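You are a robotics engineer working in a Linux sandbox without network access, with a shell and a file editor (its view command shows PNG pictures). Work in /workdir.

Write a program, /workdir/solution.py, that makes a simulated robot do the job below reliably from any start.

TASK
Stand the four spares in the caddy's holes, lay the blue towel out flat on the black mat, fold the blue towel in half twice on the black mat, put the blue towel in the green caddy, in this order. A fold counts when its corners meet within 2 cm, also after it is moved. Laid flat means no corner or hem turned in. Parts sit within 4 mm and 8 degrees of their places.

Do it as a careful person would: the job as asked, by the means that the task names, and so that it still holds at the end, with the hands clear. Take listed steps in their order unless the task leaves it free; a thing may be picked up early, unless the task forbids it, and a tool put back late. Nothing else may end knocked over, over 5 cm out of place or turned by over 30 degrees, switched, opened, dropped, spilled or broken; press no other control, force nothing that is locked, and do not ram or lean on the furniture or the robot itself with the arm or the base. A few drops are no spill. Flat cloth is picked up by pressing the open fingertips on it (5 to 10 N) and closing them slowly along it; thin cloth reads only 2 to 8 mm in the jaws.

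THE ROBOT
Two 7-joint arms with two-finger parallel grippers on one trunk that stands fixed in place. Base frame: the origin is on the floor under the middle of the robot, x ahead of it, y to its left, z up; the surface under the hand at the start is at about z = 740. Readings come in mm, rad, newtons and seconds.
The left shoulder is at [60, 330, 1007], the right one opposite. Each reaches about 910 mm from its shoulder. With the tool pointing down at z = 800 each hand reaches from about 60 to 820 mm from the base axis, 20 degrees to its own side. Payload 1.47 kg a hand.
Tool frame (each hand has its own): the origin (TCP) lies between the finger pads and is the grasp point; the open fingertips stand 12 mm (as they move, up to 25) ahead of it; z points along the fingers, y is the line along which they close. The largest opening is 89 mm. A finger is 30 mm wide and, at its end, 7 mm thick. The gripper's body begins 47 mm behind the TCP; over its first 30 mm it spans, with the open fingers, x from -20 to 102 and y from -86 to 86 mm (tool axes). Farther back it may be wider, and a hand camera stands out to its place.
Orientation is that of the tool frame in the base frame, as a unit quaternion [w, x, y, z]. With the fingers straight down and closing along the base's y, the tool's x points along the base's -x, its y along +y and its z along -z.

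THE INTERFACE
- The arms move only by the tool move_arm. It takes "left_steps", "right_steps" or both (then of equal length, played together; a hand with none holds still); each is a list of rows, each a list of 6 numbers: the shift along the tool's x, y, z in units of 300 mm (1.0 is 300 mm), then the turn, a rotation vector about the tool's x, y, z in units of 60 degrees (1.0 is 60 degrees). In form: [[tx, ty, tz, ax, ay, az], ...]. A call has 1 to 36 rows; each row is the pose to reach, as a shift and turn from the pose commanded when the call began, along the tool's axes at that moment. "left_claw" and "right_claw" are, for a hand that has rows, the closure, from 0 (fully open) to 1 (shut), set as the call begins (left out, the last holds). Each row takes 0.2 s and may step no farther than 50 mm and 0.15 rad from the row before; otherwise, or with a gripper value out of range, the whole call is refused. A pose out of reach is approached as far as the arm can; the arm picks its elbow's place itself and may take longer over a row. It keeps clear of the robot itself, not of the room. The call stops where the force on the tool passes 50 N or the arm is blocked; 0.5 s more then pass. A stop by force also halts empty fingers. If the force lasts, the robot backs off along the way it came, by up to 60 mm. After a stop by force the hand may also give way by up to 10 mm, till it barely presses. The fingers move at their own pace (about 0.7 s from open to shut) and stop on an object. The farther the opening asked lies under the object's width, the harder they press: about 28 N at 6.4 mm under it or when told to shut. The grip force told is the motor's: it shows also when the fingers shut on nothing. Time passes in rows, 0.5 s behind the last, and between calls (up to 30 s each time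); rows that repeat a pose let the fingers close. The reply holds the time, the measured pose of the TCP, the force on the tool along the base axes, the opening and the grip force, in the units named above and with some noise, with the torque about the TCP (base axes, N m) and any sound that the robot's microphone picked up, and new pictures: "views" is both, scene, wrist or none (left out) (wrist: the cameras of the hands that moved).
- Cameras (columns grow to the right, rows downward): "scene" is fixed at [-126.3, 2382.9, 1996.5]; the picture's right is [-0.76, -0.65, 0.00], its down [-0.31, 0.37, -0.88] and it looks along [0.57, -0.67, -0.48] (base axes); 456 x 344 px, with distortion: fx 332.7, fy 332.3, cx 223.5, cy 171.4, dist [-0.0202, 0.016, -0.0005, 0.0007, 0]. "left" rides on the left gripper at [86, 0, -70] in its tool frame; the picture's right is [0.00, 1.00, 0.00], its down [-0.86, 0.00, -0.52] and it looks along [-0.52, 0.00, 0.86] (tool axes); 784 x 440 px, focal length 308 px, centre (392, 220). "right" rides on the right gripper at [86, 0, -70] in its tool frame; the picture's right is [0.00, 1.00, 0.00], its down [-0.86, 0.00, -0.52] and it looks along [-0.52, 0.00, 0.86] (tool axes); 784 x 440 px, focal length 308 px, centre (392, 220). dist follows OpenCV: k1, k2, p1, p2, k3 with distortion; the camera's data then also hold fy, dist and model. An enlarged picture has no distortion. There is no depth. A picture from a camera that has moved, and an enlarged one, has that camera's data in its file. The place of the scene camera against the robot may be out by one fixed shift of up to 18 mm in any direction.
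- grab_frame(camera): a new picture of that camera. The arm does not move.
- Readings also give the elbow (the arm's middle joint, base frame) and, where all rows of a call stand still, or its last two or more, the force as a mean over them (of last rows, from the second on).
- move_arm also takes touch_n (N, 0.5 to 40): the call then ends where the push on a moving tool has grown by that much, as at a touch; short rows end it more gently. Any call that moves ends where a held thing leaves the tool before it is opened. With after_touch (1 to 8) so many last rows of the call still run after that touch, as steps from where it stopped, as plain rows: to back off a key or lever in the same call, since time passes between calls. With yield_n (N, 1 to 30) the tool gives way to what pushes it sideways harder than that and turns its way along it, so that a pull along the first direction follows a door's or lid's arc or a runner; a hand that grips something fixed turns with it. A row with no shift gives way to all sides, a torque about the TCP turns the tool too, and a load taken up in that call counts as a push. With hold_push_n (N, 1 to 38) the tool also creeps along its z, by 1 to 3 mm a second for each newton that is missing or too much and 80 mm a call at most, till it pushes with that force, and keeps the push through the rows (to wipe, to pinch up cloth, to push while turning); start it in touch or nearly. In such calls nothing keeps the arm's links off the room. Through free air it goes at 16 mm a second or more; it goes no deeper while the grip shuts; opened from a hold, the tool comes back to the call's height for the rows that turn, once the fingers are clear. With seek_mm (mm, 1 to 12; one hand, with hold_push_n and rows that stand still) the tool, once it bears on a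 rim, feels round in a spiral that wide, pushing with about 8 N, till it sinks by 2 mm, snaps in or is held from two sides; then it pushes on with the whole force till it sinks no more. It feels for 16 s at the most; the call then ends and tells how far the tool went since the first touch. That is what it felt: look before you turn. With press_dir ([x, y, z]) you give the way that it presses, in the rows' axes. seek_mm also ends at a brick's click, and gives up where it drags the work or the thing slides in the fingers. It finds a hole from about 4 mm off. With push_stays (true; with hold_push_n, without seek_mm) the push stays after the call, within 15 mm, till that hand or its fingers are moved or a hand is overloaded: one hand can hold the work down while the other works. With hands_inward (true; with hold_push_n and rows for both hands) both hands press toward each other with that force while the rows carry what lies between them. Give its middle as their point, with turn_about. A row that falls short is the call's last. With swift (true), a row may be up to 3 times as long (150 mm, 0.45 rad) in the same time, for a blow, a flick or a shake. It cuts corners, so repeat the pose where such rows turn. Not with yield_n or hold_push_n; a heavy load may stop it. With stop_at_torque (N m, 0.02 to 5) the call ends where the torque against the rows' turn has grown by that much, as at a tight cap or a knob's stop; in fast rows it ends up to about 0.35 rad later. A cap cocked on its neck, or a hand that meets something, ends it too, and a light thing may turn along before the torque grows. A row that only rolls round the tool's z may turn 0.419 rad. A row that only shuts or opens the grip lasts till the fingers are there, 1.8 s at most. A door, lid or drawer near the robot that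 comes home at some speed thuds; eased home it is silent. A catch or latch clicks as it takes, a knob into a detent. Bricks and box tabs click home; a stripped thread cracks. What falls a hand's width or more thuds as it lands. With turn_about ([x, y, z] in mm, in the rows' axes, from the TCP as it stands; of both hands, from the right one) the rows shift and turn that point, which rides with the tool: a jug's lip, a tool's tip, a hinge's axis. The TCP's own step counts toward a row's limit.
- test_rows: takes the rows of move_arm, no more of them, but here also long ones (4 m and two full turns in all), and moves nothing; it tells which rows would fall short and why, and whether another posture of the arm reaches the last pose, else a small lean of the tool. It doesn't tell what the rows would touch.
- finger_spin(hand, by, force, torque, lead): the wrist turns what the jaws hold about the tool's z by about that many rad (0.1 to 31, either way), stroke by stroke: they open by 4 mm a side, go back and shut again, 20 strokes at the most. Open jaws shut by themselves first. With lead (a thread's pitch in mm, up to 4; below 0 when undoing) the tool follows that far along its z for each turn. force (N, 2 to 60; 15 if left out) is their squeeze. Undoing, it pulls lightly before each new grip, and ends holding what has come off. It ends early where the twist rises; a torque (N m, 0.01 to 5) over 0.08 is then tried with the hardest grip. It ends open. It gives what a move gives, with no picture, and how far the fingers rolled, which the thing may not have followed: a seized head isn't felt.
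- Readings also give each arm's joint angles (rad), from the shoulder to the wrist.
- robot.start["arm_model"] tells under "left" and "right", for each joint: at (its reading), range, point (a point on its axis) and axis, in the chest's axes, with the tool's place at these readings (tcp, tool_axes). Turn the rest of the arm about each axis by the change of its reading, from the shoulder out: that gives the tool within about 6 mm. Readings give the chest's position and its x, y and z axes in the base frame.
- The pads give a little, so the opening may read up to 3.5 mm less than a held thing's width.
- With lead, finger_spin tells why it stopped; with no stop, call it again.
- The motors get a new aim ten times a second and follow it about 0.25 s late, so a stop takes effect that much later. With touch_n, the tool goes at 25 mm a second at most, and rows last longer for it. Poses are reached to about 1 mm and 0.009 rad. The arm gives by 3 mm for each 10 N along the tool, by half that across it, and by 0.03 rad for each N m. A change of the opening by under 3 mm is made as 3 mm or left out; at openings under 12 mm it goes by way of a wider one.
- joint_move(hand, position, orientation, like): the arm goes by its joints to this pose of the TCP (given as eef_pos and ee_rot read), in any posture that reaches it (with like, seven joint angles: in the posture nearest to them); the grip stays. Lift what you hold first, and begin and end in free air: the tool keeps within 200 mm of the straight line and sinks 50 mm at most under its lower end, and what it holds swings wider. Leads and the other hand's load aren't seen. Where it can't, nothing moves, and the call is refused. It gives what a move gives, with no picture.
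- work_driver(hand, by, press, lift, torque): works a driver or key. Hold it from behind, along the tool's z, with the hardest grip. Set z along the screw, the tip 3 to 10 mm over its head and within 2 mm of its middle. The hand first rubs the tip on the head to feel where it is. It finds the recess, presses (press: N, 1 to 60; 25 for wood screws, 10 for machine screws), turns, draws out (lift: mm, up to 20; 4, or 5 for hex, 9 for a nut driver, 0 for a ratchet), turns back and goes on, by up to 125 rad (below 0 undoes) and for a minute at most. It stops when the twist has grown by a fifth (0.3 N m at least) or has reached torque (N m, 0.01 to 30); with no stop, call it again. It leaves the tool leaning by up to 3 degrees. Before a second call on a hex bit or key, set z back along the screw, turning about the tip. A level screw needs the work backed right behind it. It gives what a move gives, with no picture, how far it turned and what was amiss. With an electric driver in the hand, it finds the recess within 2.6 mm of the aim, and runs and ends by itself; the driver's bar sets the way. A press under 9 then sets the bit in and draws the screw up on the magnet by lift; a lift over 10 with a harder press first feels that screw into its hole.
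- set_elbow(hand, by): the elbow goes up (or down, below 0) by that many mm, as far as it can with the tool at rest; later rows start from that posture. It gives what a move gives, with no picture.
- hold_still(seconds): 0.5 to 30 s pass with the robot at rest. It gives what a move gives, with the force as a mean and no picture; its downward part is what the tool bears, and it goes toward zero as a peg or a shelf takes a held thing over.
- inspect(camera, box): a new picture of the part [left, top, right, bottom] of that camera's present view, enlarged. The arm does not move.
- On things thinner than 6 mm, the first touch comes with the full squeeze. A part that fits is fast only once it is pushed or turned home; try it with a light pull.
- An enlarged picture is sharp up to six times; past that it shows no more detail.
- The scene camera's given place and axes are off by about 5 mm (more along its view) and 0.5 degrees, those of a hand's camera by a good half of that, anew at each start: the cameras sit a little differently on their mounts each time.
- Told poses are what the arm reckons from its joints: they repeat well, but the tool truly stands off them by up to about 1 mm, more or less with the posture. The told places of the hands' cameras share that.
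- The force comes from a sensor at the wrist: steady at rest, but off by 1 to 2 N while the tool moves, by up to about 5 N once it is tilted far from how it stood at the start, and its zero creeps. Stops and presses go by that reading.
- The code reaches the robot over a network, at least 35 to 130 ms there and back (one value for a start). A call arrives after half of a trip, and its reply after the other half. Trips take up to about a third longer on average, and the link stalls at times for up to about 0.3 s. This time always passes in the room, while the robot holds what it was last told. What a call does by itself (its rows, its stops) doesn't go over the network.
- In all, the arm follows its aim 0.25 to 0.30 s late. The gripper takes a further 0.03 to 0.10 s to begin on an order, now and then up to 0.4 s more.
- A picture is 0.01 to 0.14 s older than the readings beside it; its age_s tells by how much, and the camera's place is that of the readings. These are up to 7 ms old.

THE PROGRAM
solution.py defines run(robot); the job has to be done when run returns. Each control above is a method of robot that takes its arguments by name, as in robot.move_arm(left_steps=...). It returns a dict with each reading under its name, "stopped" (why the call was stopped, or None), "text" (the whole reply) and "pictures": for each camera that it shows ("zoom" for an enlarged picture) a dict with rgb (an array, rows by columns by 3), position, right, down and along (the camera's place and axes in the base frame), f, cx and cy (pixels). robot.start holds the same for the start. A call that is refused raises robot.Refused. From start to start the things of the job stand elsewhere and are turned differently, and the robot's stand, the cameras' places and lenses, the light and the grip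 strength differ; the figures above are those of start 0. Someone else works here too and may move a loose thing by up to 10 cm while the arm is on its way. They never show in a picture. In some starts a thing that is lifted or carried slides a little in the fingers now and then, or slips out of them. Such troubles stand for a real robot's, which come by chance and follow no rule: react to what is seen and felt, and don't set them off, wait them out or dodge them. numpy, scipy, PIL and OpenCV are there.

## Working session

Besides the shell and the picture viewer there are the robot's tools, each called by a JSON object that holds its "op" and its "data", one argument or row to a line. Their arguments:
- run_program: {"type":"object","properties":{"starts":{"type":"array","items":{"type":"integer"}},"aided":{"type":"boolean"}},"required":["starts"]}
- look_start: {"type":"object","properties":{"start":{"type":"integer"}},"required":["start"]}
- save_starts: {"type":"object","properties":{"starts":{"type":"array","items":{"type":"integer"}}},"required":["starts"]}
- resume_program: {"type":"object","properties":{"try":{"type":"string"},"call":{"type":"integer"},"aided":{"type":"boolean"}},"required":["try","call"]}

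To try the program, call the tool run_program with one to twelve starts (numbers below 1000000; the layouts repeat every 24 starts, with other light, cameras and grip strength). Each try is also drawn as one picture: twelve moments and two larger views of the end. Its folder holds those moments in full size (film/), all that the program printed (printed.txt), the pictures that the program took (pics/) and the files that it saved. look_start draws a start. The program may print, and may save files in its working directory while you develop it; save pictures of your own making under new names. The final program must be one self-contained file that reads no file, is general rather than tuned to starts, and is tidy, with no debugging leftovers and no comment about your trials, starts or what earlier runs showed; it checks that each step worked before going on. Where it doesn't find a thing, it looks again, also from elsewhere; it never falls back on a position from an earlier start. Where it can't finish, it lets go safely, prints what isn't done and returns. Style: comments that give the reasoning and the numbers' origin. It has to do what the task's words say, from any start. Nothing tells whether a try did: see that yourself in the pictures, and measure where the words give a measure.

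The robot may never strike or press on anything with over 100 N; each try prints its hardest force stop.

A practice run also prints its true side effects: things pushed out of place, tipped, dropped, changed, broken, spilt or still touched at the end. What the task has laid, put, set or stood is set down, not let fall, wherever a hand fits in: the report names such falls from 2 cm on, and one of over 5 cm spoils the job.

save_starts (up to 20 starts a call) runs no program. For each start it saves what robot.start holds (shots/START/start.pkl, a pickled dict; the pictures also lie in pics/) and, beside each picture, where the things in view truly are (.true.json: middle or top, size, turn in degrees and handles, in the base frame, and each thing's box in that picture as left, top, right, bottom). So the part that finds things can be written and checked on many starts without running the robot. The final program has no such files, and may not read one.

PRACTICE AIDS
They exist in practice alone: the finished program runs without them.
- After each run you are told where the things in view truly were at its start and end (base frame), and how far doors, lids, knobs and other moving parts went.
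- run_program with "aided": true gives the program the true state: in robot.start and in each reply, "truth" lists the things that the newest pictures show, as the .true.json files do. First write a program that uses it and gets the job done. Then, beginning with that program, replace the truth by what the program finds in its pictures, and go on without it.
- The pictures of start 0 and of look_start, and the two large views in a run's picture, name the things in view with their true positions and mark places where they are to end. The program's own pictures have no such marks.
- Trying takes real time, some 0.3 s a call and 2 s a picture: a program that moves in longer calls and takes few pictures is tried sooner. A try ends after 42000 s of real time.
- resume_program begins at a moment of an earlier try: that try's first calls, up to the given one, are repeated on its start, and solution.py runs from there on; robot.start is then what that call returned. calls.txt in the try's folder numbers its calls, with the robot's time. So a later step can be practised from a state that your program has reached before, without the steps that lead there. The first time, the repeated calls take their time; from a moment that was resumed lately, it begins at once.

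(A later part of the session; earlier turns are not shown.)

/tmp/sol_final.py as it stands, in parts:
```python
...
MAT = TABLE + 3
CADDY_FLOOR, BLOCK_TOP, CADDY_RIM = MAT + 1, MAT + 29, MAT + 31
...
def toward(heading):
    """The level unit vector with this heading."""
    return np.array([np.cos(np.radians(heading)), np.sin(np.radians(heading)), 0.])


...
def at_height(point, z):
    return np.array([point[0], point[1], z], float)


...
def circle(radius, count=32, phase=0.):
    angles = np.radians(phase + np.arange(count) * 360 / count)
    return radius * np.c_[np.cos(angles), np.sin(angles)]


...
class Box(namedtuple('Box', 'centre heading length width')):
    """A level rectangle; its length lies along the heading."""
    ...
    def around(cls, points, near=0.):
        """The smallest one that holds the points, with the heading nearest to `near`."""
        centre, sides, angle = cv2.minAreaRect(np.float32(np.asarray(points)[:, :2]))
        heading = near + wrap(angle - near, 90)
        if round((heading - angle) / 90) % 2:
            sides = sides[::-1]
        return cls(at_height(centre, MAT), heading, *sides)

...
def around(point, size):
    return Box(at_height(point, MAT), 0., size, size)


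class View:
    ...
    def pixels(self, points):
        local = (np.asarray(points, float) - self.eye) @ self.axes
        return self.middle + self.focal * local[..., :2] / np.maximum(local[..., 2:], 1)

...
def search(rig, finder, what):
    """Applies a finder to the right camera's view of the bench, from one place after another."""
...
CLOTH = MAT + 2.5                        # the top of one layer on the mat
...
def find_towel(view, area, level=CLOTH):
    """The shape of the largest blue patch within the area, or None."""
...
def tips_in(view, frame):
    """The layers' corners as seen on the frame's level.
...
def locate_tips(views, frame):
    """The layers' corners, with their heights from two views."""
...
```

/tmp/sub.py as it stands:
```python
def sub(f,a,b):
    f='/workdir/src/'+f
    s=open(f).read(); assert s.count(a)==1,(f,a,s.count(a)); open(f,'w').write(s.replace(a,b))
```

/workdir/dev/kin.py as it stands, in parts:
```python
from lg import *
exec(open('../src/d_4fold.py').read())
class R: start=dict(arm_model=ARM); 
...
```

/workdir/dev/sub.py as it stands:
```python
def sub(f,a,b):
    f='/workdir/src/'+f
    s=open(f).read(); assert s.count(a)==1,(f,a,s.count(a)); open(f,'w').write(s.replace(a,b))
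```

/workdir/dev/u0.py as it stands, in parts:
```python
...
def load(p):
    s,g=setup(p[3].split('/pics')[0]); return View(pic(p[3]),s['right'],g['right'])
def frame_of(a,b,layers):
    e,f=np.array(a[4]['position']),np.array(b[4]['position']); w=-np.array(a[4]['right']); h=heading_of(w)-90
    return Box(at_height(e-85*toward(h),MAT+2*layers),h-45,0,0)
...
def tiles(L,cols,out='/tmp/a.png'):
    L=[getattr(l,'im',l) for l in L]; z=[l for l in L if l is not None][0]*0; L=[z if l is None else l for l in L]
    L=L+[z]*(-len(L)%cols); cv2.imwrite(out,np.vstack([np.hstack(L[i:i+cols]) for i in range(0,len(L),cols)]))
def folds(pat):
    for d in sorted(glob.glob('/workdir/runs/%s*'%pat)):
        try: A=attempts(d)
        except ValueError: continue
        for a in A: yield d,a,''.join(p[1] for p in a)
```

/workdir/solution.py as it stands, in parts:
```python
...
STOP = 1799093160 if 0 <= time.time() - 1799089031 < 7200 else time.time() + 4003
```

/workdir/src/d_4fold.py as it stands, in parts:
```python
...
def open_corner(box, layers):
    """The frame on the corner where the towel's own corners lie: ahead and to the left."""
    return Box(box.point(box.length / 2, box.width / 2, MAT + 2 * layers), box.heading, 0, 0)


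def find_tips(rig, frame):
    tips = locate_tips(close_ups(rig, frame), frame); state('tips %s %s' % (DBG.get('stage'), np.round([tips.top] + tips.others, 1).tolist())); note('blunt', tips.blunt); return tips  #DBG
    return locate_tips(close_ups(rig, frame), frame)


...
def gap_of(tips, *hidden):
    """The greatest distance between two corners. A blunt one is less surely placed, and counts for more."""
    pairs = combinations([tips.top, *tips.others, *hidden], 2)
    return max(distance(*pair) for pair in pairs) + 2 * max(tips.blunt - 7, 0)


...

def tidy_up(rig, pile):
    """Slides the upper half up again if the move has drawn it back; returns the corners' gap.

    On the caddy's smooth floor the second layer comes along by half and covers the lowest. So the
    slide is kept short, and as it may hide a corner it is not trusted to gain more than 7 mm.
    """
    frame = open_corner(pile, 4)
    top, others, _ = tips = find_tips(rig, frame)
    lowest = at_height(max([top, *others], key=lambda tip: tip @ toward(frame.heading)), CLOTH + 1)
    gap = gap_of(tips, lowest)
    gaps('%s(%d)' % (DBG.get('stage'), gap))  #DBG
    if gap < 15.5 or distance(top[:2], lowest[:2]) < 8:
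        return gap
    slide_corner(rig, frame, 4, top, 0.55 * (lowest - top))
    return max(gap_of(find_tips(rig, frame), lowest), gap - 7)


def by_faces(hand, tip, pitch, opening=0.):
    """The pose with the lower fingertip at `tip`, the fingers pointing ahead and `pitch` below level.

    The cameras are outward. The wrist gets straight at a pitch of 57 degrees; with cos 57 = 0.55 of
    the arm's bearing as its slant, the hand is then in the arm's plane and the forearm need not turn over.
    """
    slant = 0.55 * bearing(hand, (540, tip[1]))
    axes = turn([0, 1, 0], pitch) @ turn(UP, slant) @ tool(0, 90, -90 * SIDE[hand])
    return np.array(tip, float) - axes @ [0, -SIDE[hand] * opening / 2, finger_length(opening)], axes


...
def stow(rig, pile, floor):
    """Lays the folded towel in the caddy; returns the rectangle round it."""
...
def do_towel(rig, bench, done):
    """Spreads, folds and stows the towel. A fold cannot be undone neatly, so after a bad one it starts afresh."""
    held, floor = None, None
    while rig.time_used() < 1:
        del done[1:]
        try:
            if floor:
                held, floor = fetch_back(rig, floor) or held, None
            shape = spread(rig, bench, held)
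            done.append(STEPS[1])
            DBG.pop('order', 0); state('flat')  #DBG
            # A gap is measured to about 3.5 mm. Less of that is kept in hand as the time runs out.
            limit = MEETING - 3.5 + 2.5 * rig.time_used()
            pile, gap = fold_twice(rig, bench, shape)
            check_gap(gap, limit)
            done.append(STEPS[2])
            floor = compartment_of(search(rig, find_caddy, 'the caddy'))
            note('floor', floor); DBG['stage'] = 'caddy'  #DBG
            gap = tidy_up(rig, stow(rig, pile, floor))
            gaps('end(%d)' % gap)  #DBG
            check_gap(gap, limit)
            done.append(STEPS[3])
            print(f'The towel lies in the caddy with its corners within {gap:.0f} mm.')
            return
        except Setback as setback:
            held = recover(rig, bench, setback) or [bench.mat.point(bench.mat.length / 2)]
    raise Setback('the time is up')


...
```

{"op": "run_program", "data": {
  "starts": [1036,1037,1038,1039,1040,1041,1042,1043,1044,1045]
}}

```text
start 1036: the program ran to its end; ended at 662 s after 416 calls; force stops 0; side effects: none; picture: runs/150_start1036/film.png
truly, at the start (base frame, mm): grease pot middle [662.0, -25.0, 770.0], turned -92.0 degrees; oil phial middle [657.0, -200.0, 785.0], turned -98.0 degrees; plug carton middle [725.0, -171.0, 780.0], turned -102.0 degrees; tube spanner middle [599.0, -175.0, 778.0], turned -108.0 degrees; blue towel middle [727.0, 218.0, 759.0], its own corners [[699.0, 221.0, 741.0], [672.0, 152.0, 765.0], [665.0, 182.0, 772.0], [830.0, 277.0, 741.0]], 23% lying open; black mat top [690.0, -85.0, 743.0], turned -90.0 degrees; green caddy top [648.0, -405.0, 744.0], turned -90.0 degrees; green caddy middle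 [675.0, -405.0, 757.0], turned -90.0 degrees
truly, at the end (base frame, mm): grease pot middle [795.0, -341.0, 771.0], turned -101.0 degrees; oil phial middle [796.0, -391.0, 786.0], turned -109.0 degrees; plug carton middle [795.0, -435.0, 781.0], turned 180.0 degrees; tube spanner middle [795.0, -474.0, 779.0], turned -138.0 degrees; blue towel middle [651.0, -412.0, 748.0], its own corners [[564.0, -346.0, 752.0], [570.0, -362.0, 745.0], [573.0, -360.0, 746.0], [568.0, -332.0, 748.0]], 28% lying open; black mat top [690.0, -85.0, 743.0], turned -90.0 degrees; green caddy top [648.0, -405.0, 744.0], turned -90.0 degrees; green caddy middle [675.0, -405.0, 757.0], turned -90.0 degrees
Trying again: a move was stopped (stopped in row 3 (right hand): the held thing left the tool; the commanded pose is now the measured one).
The towel lies in the caddy with its corners within 15 mm.
The job is done.

start 1037: the program ran to its end; ended at 520 s after 319 calls; force stops 0; side effects: none; picture: runs/150_start1037/film.png
truly, at the start (base frame, mm): grease pot middle [641.0, -32.0, 770.0], turned -106.0 degrees; oil phial middle [735.0, -223.0, 785.0], turned -78.0 degrees; plug carton middle [659.0, -211.0, 780.0], turned -124.0 degrees; tube spanner middle [610.0, -180.0, 778.0], turned -96.0 degrees; blue towel middle [727.0, 218.0, 759.0], its own corners [[699.0, 221.0, 741.0], [672.0, 152.0, 765.0], [665.0, 182.0, 772.0], [830.0, 277.0, 741.0]], 23% lying open; black mat top [690.0, -85.0, 743.0], turned -90.0 degrees; green caddy top [648.0, -405.0, 744.0], turned -90.0 degrees
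truly, at the end (base frame, mm): grease pot middle [795.0, -340.0, 771.0], turned -115.0 degrees; oil phial middle [795.0, -391.0, 786.0], turned -78.0 degrees; plug carton middle [795.0, -434.0, 781.0], turned -90.0 degrees; tube spanner middle [795.0, -474.0, 779.0], turned -126.0 degrees; blue towel middle [655.0, -413.0, 749.0], its own corners [[571.0, -347.0, 751.0], [582.0, -345.0, 745.0], [582.0, -347.0, 747.0], [579.0, -341.0, 748.0]], 26% lying open; black mat top [690.0, -85.0, 743.0], turned -90.0 degrees; green caddy top [648.0, -405.0, 744.0], turned -90.0 degrees; green caddy middle [675.0, -405.0, 757.0], turned -90.0 degrees
The towel lies in the caddy with its corners within 12 mm.
The job is done.

start 1038: the program ran to its end; ended at 1691 s after 862 calls; force stops 0; side effects: shop towel is still touched; picture: runs/150_start1038/film.png
truly, at the start (base frame, mm): grease pot middle [555.0, -72.0, 770.0], turned -118.0 degrees; oil phial middle [700.0, -113.0, 785.0], turned -92.0 degrees; plug carton middle [671.0, -229.0, 780.0], turned -71.0 degrees; tube spanner middle [614.0, -135.0, 778.0], turned -111.0 degrees; blue towel middle [727.0, 218.0, 759.0], its own corners [[699.0, 221.0, 741.0], [672.0, 152.0, 765.0], [665.0, 182.0, 772.0], [830.0, 277.0, 741.0]], 23% lying open; black mat top [690.0, -85.0, 743.0], turned -90.0 degrees; green caddy top [648.0, -405.0, 744.0], turned -90.0 degrees
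truly, at the end (base frame, mm): grease pot middle [795.0, -341.0, 771.0], turned -127.0 degrees; oil phial middle [796.0, -391.0, 786.0], turned -102.0 degrees; plug carton middle [795.0, -434.0, 781.0], turned -90.0 degrees; tube spanner middle [795.0, -474.0, 779.0], turned -141.0 degrees; blue towel middle [624.0, -82.0, 753.0], its own corners [[513.0, -244.0, 744.0], [758.0, -224.0, 744.0], [753.0, 59.0, 744.0], [510.0, 57.0, 753.0]], 82% lying open; black mat top [690.0, -85.0, 743.0], turned -90.0 degrees; green caddy top [648.0, -405.0, 744.0], turned -90.0 degrees; green caddy middle [675.0, -405.0, 757.0], turned -90.0 degrees
Trying again: a move was stopped (stopped in row 1 (left hand): the held thing left the tool; the commanded pose is now the measured one).
Giving up: the practice time is up. Not done: folding the towel twice, putting the towel in the caddy.

start 1039: the program ran to its end; ended at 550 s after 327 calls; force stops 0; side effects: none; picture: runs/150_start1039/film.png
truly, at the start (base frame, mm): grease pot middle [581.0, -98.0, 770.0], turned -98.0 degrees; oil phial middle [753.0, -174.0, 785.0], turned -130.0 degrees; plug carton middle [671.0, -171.0, 780.0], turned -115.0 degrees; tube spanner middle [697.0, -227.0, 778.0], turned -89.0 degrees; blue towel middle [727.0, 218.0, 759.0], its own corners [[699.0, 221.0, 741.0], [672.0, 152.0, 765.0], [665.0, 182.0, 772.0], [830.0, 277.0, 741.0]], 23% lying open; black mat top [690.0, -85.0, 743.0], turned -90.0 degrees; green caddy top [648.0, -405.0, 744.0], turned -90.0 degrees
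truly, at the end (base frame, mm): grease pot middle [796.0, -341.0, 771.0], turned -109.0 degrees; oil phial middle [795.0, -392.0, 786.0], turned -141.0 degrees; plug carton middle [795.0, -433.0, 781.0], turned -90.0 degrees; tube spanner middle [795.0, -474.0, 779.0], turned -129.0 degrees; blue towel middle [649.0, -415.0, 749.0], its own corners [[568.0, -351.0, 756.0], [570.0, -354.0, 745.0], [570.0, -353.0, 746.0], [570.0, -349.0, 752.0]], 25% lying open; black mat top [690.0, -85.0, 743.0], turned -90.0 degrees; green caddy top [648.0, -405.0, 744.0], turned -90.0 degrees; green caddy middle [675.0, -405.0, 757.0], turned -90.0 degrees
The towel lies in the caddy with its corners within 11 mm.
The job is done.

start 1040: the program ran to its end; ended at 617 s after 371 calls; force stops 0; side effects: none; picture: runs/150_start1040/film.png
truly, at the start (base frame, mm): grease pot middle [600.0, -59.0, 770.0], turned -120.0 degrees; oil phial middle [727.0, -76.0, 785.0], turned -116.0 degrees; plug carton middle [649.0, -213.0, 780.0], turned -61.0 degrees; tube spanner middle [727.0, -166.0, 778.0], turned -106.0 degrees; blue towel middle [727.0, 218.0, 759.0], its own corners [[699.0, 221.0, 741.0], [672.0, 152.0, 765.0], [665.0, 182.0, 772.0], [830.0, 277.0, 741.0]], 23% lying open; black mat top [690.0, -85.0, 743.0], turned -90.0 degrees; green caddy top [648.0, -405.0, 744.0], turned -90.0 degrees; green caddy middle [675.0, -405.0, 757.0], turned -90.0 degrees
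truly, at the end (base frame, mm): grease pot middle [796.0, -340.0, 771.0], turned -130.0 degrees; oil phial middle [795.0, -391.0, 786.0], turned -126.0 degrees; plug carton middle [794.0, -434.0, 781.0], turned -90.0 degrees; tube spanner middle [795.0, -474.0, 779.0], turned -137.0 degrees; blue towel middle [647.0, -413.0, 749.0], its own corners [[565.0, -353.0, 750.0], [564.0, -348.0, 751.0], [563.0, -350.0, 752.0], [567.0, -353.0, 747.0]], 26% lying open; black mat top [690.0, -85.0, 743.0], turned -90.0 degrees; green caddy top [648.0, -405.0, 744.0], turned -90.0 degrees; green caddy middle [675.0, -405.0, 757.0], turned -90.0 degrees
The towel lies in the caddy with its corners within 7 mm.
The job is done.

start 1041: the program ran to its end; ended at 1581 s after 800 calls; force stops 0; side effects: none; picture: runs/150_start1041/film.png
truly, at the start (base frame, mm): grease pot middle [625.0, -60.0, 770.0], turned -82.0 degrees; oil phial middle [658.0, -211.0, 785.0], turned -69.0 degrees; plug carton middle [749.0, -152.0, 780.0], turned -126.0 degrees; tube spanner middle [579.0, -140.0, 778.0], turned -103.0 degrees; blue towel middle [727.0, 218.0, 759.0], its own corners [[699.0, 221.0, 741.0], [672.0, 152.0, 765.0], [665.0, 182.0, 772.0], [830.0, 277.0, 741.0]], 23% lying open; black mat top [690.0, -85.0, 743.0], turned -90.0 degrees; green caddy top [648.0, -405.0, 744.0], turned -90.0 degrees
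truly, at the end (base frame, mm): grease pot middle [795.0, -341.0, 771.0], turned -93.0 degrees; oil phial middle [795.0, -392.0, 786.0], turned -79.0 degrees; plug carton middle [796.0, -433.0, 781.0], turned -180.0 degrees; tube spanner middle [795.0, -474.0, 779.0], turned -133.0 degrees; blue towel middle [646.0, -84.0, 745.0], its own corners [[775.0, -261.0, 744.0], [520.0, -259.0, 744.0], [520.0, 93.0, 744.0], [775.0, 92.0, 752.0]], 100% lying open; black mat top [690.0, -85.0, 743.0], turned -90.0 degrees; green caddy top [648.0, -405.0, 744.0], turned -90.0 degrees; green caddy middle [675.0, -405.0, 757.0], turned -90.0 degrees
Trying again: a corner has turned under.
Trying again: a move was stopped (stopped in row 1 (right hand): the held thing left the tool; the commanded pose is now the measured one).
Trying again: the corners lie 19 mm apart.
Giving up: the practice time is up. Not done: laying the towel flat, folding the towel twice, putting the towel in the caddy.

start 1042: the program ran to its end; ended at 699 s after 419 calls; force stops 0; side effects: none; picture: runs/150_start1042/film.png
truly, at the start (base frame, mm): grease pot middle [580.0, -43.0, 770.0], turned -114.0 degrees; oil phial middle [715.0, -149.0, 785.0], turned -63.0 degrees; plug carton middle [651.0, -173.0, 780.0], turned -59.0 degrees; tube spanner middle [736.0, -233.0, 778.0], turned -70.0 degrees; blue towel middle [727.0, 218.0, 759.0], its own corners [[699.0, 221.0, 741.0], [672.0, 152.0, 765.0], [665.0, 182.0, 772.0], [830.0, 277.0, 741.0]], 23% lying open; black mat top [690.0, -85.0, 743.0], turned -90.0 degrees; green caddy top [648.0, -405.0, 744.0], turned -90.0 degrees
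truly, at the end (base frame, mm): grease pot middle [795.0, -340.0, 771.0], turned -125.0 degrees; oil phial middle [795.0, -391.0, 786.0], turned -73.0 degrees; plug carton middle [796.0, -433.0, 781.0], turned -90.0 degrees; tube spanner middle [796.0, -474.0, 779.0], turned -91.0 degrees; blue towel middle [650.0, -404.0, 750.0], its own corners [[571.0, -342.0, 746.0], [578.0, -333.0, 757.0], [569.0, -342.0, 753.0], [569.0, -345.0, 745.0]], 26% lying open; black mat top [690.0, -85.0, 743.0], turned -90.0 degrees; green caddy top [648.0, -405.0, 744.0], turned -90.0 degrees; green caddy middle [675.0, -405.0, 757.0], turned -90.0 degrees
The towel lies in the caddy with its corners within 11 mm.
The job is done.

start 1043: the program ran to its end; ended at 1298 s after 731 calls; force stops 0; side effects: none; picture: runs/150_start1043/film.png
truly, at the start (base frame, mm): grease pot middle [678.0, -50.0, 770.0], turned -74.0 degrees; oil phial middle [619.0, -136.0, 785.0], turned -127.0 degrees; plug carton middle [670.0, -190.0, 780.0], turned -69.0 degrees; tube spanner middle [716.0, -227.0, 778.0], turned -114.0 degrees; blue towel middle [727.0, 218.0, 759.0], its own corners [[699.0, 221.0, 741.0], [672.0, 152.0, 765.0], [665.0, 182.0, 772.0], [830.0, 277.0, 741.0]], 23% lying open; black mat top [690.0, -85.0, 743.0], turned -90.0 degrees; green caddy top [648.0, -405.0, 744.0], turned -90.0 degrees
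truly, at the end (base frame, mm): grease pot middle [794.0, -340.0, 771.0], turned -84.0 degrees; oil phial middle [796.0, -391.0, 786.0], turned -137.0 degrees; plug carton middle [795.0, -434.0, 781.0], turned -90.0 degrees; tube spanner middle [795.0, -475.0, 779.0], turned -115.0 degrees; blue towel middle [652.0, -417.0, 749.0], its own corners [[569.0, -355.0, 759.0], [570.0, -355.0, 750.0], [574.0, -353.0, 751.0], [575.0, -353.0, 753.0]], 25% lying open; black mat top [690.0, -85.0, 743.0], turned -90.0 degrees; green caddy top [648.0, -405.0, 744.0], turned -90.0 degrees; green caddy middle [675.0, -405.0, 757.0], turned -90.0 degrees
Trying again: the left hand did not reach [473.   6. 911.].
Trying again: the left hand did not reach [713.  68. 788.].
Trying again: the right hand did not reach [ 610.   70. 1103.].
Trying again: the right hand did not reach [ 610.   70. 1103.].
Trying again: a corner has turned under.
The towel lies in the caddy with its corners within 15 mm.
The job is done.

start 1044: the program ran to its end; ended at 1660 s after 887 calls; force stops 0; side effects: none; picture: runs/150_start1044/film.png
truly, at the start (base frame, mm): grease pot middle [648.0, -10.0, 770.0], turned -77.0 degrees; oil phial middle [664.0, -164.0, 785.0], turned -119.0 degrees; plug carton middle [730.0, -109.0, 780.0], turned -80.0 degrees; tube spanner middle [748.0, -243.0, 778.0], turned -121.0 degrees; blue towel middle [727.0, 218.0, 759.0], its own corners [[699.0, 221.0, 741.0], [672.0, 152.0, 765.0], [665.0, 182.0, 772.0], [830.0, 277.0, 741.0]], 23% lying open; black mat top [690.0, -85.0, 743.0], turned -90.0 degrees; green caddy top [648.0, -405.0, 744.0], turned -90.0 degrees; green caddy middle [675.0, -405.0, 757.0], turned -90.0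 degrees
truly, at the end (base frame, mm): grease pot middle [795.0, -341.0, 771.0], turned -87.0 degrees; oil phial middle [796.0, -391.0, 786.0], turned -130.0 degrees; plug carton middle [795.0, -435.0, 781.0], turned 180.0 degrees; tube spanner middle [795.0, -474.0, 779.0], turned -145.0 degrees; blue towel middle [582.0, -72.0, 744.0], its own corners [[464.0, 12.0, 727.0], [709.0, 11.0, 751.0], [708.0, 10.0, 747.0], [479.0, 4.0, 717.0]], 47% lying open; black mat top [690.0, -85.0, 743.0], turned -90.0 degrees; green caddy top [648.0, -405.0, 744.0], turned -90.0 degrees
Trying again: a move was stopped (stopped in row 3 (right hand): the held thing left the tool; the commanded pose is now the measured one).
Trying again: a move was stopped (stopped in row 3 (right hand): the held thing left the tool; the commanded pose is now the measured one).
Trying again: the corners lie 19 mm apart.
Giving up: the practice time is up. Not done: folding the towel twice, putting the towel in the caddy.

start 1045: the program ran to its end; ended at 773 s after 437 calls; force stops 0; side effects: none; picture: runs/150_start1045/film.png
truly, at the start (base frame, mm): grease pot middle [549.0, -110.0, 770.0], turned -76.0 degrees; oil phial middle [658.0, -90.0, 785.0], turned -52.0 degrees; plug carton middle [740.0, -156.0, 780.0], turned -106.0 degrees; tube spanner middle [743.0, -228.0, 778.0], turned -115.0 degrees; blue towel middle [727.0, 218.0, 759.0], its own corners [[699.0, 221.0, 741.0], [672.0, 152.0, 765.0], [665.0, 182.0, 772.0], [830.0, 277.0, 741.0]], 23% lying open; black mat top [690.0, -85.0, 743.0], turned -90.0 degrees; green caddy top [648.0, -405.0, 744.0], turned -90.0 degrees; green caddy middle [675.0, -405.0, 757.0], turned -90.0 degrees
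truly, at the end (base frame, mm): grease pot middle [796.0, -341.0, 771.0], turned -86.0 degrees; oil phial middle [795.0, -391.0, 786.0], turned -62.0 degrees; plug carton middle [794.0, -434.0, 781.0], turned -90.0 degrees; tube spanner middle [795.0, -475.0, 779.0], turned -134.0 degrees; blue towel middle [652.0, -414.0, 749.0], its own corners [[572.0, -353.0, 747.0], [574.0, -352.0, 753.0], [569.0, -348.0, 754.0], [569.0, -353.0, 745.0]], 25% lying open; black mat top [690.0, -85.0, 743.0], turned -90.0 degrees; green caddy top [648.0, -405.0, 744.0], turned -90.0 degrees; green caddy middle [675.0, -405.0, 757.0], turned -90.0 degrees
Trying again: the right hand has no cloth in it.
The towel lies in the caddy with its corners within 11 mm.
The job is done.
```

```bash
cd /workdir && cp /tmp/sol_final.py solution.py && python3 -m py_compile solution.py && grep -c "STOP\|time\.time" solution.py
```

```text
0
```

```bash
cd /workdir/dev && python3 un.py 150_start1036 && cat > v6.py <<'E'
from u0 import *
import re
L=[]
d,a,s=list(folds('150_start1036'))[-1]; i0=re.search('hCC',s).end()
Z=[p for p in a[i0:] if p[1] in 'zZ']
for p,q in list(zip(Z[::2],Z[1::2]))[-4:]:
    fr=frame_of(p,q,4); V=[load(p),load(q)]; t=locate_tips(V,fr); print(p[0],np.round(t.top,1),np.round(t.others,1).tolist(),round(t.blunt,1),round(gap_of(t,t.top),1),np.round(fr.centre,1))
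    for v in V:
        im=np.ascontiguousarray(np.uint8(v.rgb.clip(0,255))[:,:,::-1]); tt=tips_in(v,fr)
        cv2.circle(im,tuple(map(int,v.pixels(tt.top))),6,(0,255,255),1)
        for o in tt.others: cv2.circle(im,tuple(map(int,v.pixels(o))),6,(0,0,255),1)
        L.append(im[20:420,170:620])
tiles(L,4)
for r in ('141','149','150'):
  for d,a,s in folds(r):
    m=re.search('S(C+)I(Z+)',s)
    if m: print(d[-4:],'bites',len(m.group(1)),'looks',len(m.group(2))//2,'rejected' if s[m.end():] else 'accepted',end=' | ')
E
timeout 100 python3 v6.py
```

```text
1036
  # 145 t= 197 T*7  flat@ 257( 410) CzhzhCCzSCCCIZZ  end t=662
326 [710.9   6.  753.5] [[718.8, 3.3, 749.4]] 2.5 9.3 [724.4   6.6 751. ]
404 [ 557.1 -359.   754.1] [[563.6, -341.2, 748.2]] 3.4 19.8 [ 556.2 -343.3  751. ]
414 [ 563.2 -345.4  753.6] [[568.9, -331.3, 748.2]] 2.8 16.2 [ 556.  -342.4  751. ]
1014 bites 1 looks 2 accepted | 1015 bites 1 looks 1 accepted | 1016 bites 2 looks 1 accepted | 1017 bites 1 looks 1 accepted | 1018 bites 3 looks 2 rejected | 1018 bites 1 looks 2 accepted | 1019 bites 1 looks 1 accepted | 1020 bites 1 looks 1 accepted | 1021 bites 2 looks 2 rejected | 1021 bites 1 looks 1 accepted | 1022 bites 2 looks 2 rejected | 1022 bites 1 looks 1 accepted | 1023 bites 1 looks 1 accepted | 1024 bites 1 looks 1 accepted | 1025 bites 1 looks 1 accepted | 1026 bites 1 looks 1 accepted | 1027 bites 1 looks 1 accepted | 1028 bites 1 looks 1 accepted | 1030 bites 1 looks 1 accepted | 1031 bites 1 looks 1 accepted | 1032 bites 1 looks 1 accepted | 1033 bites 1 looks 1 rejected | 1033 bites 1 looks 1 accepted | 1034 bites 1 looks 1 accepted | 1035 bites 3 looks 2 rejected | 1036 bites 3 looks 2 accepted | 1037 bites 1 looks 1 accepted | 1039 bites 1 looks 1 accepted | 1040 bites 2 looks 1 accepted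 | 1042 bites 3 looks 2 accepted | 1043 bites 1 looks 1 accepted | 1045 bites 1 looks 1 accepted | 
```

View /tmp/a.png

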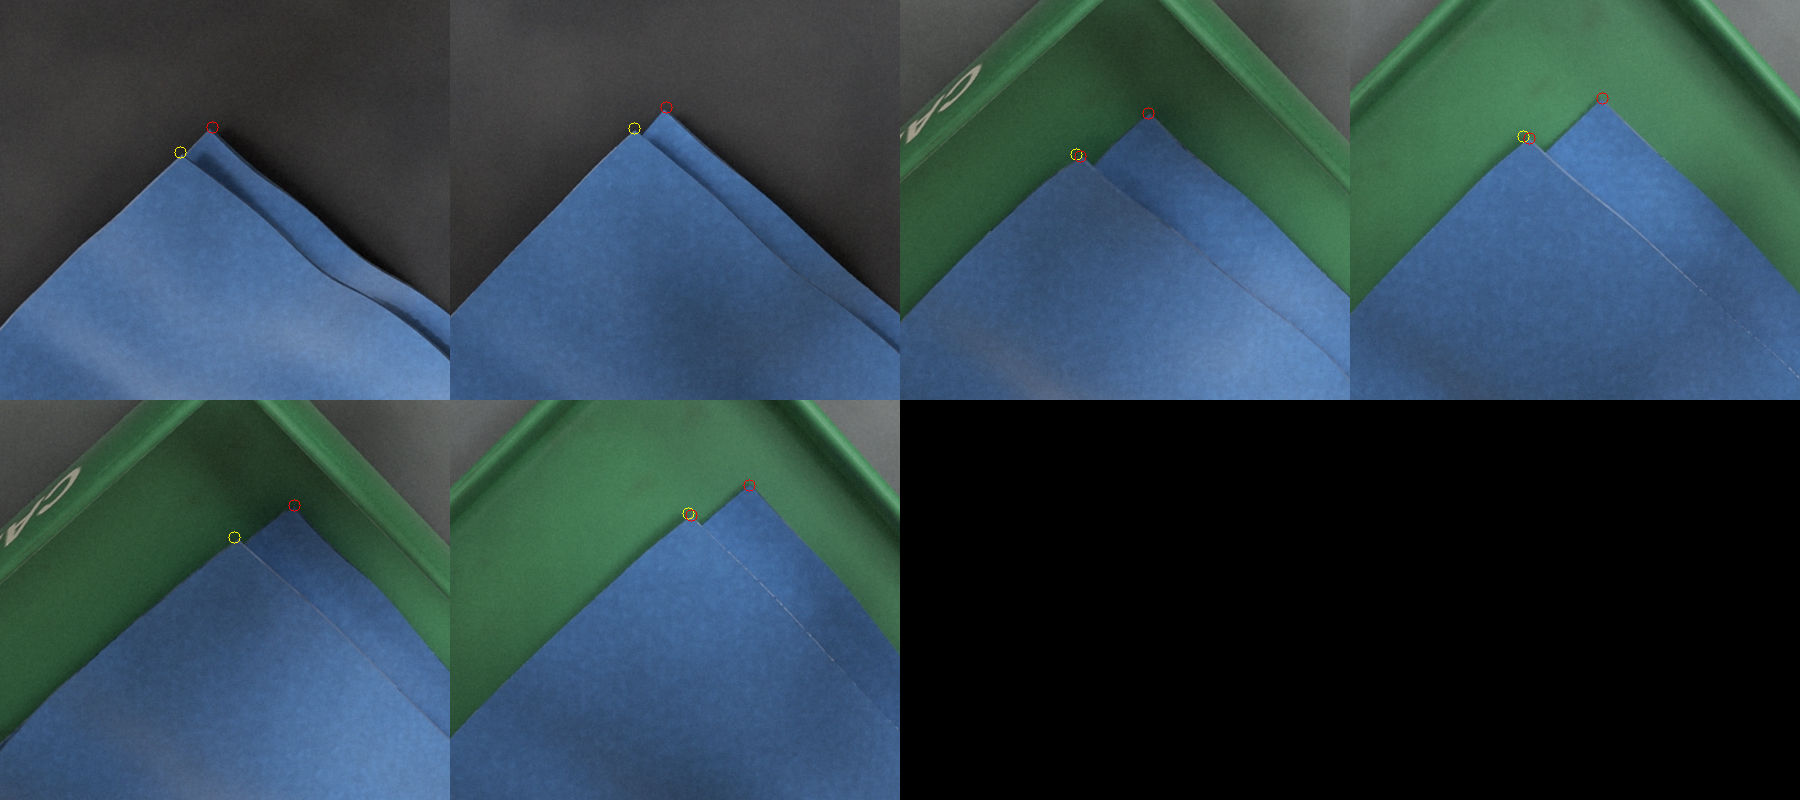

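```bash
cd /workdir/src && python3 - <<'E'
exec(open('/workdir/dev/sub.py').read())
s=open('d_4fold.py').read(); old=s[s.index('def tidy_up'):s.index('def by_faces')]
sub('d_4fold.py',old,'''def final_gap(rig, pile):
    """The corners' gap in the caddy. The lowest may be hidden, and is taken to lie under the foremost.

    With its place unknown, a slide could as well widen the gap as close it, so none is made here.
    """
    frame = open_corner(pile, 4)
    top, others, _ = tips = find_tips(rig, frame)
    return gap_of(tips, at_height(max([top, *others], key=lambda tip: tip @ toward(frame.heading)), CLOTH + 1))


''')
sub('d_4fold.py',"gap = tidy_up(rig, stow(rig, pile, floor))","gap = final_gap(rig, stow(rig, pile, floor))")
E
./final.sh; cd ../dev && cat > v7.py <<'E'
from u0 import *
import re,importlib.util,types
sp=importlib.util.spec_from_file_location('sol','/workdir/solution.py'); S=importlib.util.module_from_spec(sp); sp.loader.exec_module(S)
class Stop(Exception): pass
def rec(rig,bench,e): raise Stop(e)
for r in ('141','149','150'):
  for d,a,s in folds(r):
    m=re.search('S(C+)I(Z+)',s)
    if not m: continue
    p,q=a[m.start(2)],a[m.start(2)+1]; floor=S.Box(np.array([648.,-405,MAT]),0,236,178)
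    sh=find_towel(load(a[m.start(2)-1]),floor._replace(width=238),CADDY_FLOOR+10); pile=S.Box.around(sh.outline,90)
    S.close_ups=lambda rig,frame:[load(p),load(q)]; S.spread=lambda *k:None; S.fold_twice=lambda *k:(pile,5); S.search=lambda *k:None; S.compartment_of=lambda c:floor; S.stow=lambda *k:pile; S.recover=rec
    print(d[-4:],'slid' if len(m.group(2))>2 else '    ','was rejected' if s[m.end():] else 'was accepted',end=' -> ')
    try: S.do_towel(types.SimpleNamespace(time_used=lambda:(p[2]-190)/7200),None,['x'])
    except Stop as e: print('REFOLD',e)
E
timeout 150 python3 v7.py | sed 's/The towel lies in the caddy with its corners within/ok/'; cd ..; diff /tmp/sol_final.py solution.py; grep -nE "STOP|import time|open\(|0\.42:" solution.py | grep -v lies_open; grep -n "^PATIENCE" solution.py
```

```text
unused [] ['__init__', '__init__', '__init__', '__init__']
2109 lines; long: []
1014 slid was accepted -> ok 17 mm.
1015      was accepted -> ok 13 mm.
1016      was accepted -> ok 6 mm.
1017      was accepted -> ok 13 mm.
1018 slid was rejected -> REFOLD the corners lie 32 mm apart
1018 slid was accepted -> ok 16 mm.
1019      was accepted -> ok 13 mm.
1020      was accepted -> ok 7 mm.
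1021 slid was rejected -> REFOLD the corners lie 24 mm apart
1021      was accepted -> ok 17 mm.
1022 slid was rejected -> REFOLD the corners lie 32 mm apart
1022      was accepted -> ok 15 mm.
1023      was accepted -> ok 11 mm.
1024      was accepted -> ok 9 mm.
1025      was accepted -> ok 13 mm.
1026      was accepted -> ok 13 mm.
1027      was accepted -> ok 9 mm.
1028      was accepted -> ok 4 mm.
1030      was accepted -> ok 8 mm.
1031      was accepted -> ok 7 mm.
1032      was accepted -> ok 11 mm.
1033      was rejected -> REFOLD the corners lie 19 mm apart
1033      was accepted -> ok 9 mm.
1034      was accepted -> ok 10 mm.
1035 slid was rejected -> REFOLD the corners lie 37 mm apart
1036 slid was accepted -> REFOLD the corners lie 21 mm apart
1037      was accepted -> ok 12 mm.
1039      was accepted -> ok 11 mm.
1040      was accepted -> ok 7 mm.
1042 slid was accepted -> ok 14 mm.
1043      was accepted -> ok 15 mm.
1045      was accepted -> ok 11 mm.
1898,1899c1898,1899
< def tidy_up(rig, pile):
<     """Slides the upper half up again if the move has drawn it back; returns the corners' gap.
---
> def final_gap(rig, pile):
>     """The corners' gap in the caddy. The lowest may be hidden, and is taken to lie under the foremost.
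1901,1902c1901
<     On the caddy's smooth floor the second layer comes along by half and covers the lowest. So the
<     slide is kept short, and as it may hide a corner it is not trusted to gain more than 7 mm.
---
>     With its place unknown, a slide could as well widen the gap as close it, so none is made here.
1906,1911c1905
<     lowest = at_height(max([top, *others], key=lambda tip: tip @ toward(frame.heading)), CLOTH + 1)
<     gap = gap_of(tips, lowest)
<     if gap < 15.5 or distance(top[:2], lowest[:2]) < 8:
<         return gap
<     slide_corner(rig, frame, 4, top, 0.55 * (lowest - top))
<     return max(gap_of(find_tips(rig, frame), lowest), gap - 7)
---
>     return gap_of(tips, at_height(max([top, *others], key=lambda tip: tip @ toward(frame.heading)), CLOTH + 1))
2087c2081
<             gap = tidy_up(rig, stow(rig, pile, floor))
---
>             gap = final_gap(rig, stow(rig, pile, floor))
28:PATIENCE = 7200                          # seconds; one go at the towel takes about 600
```

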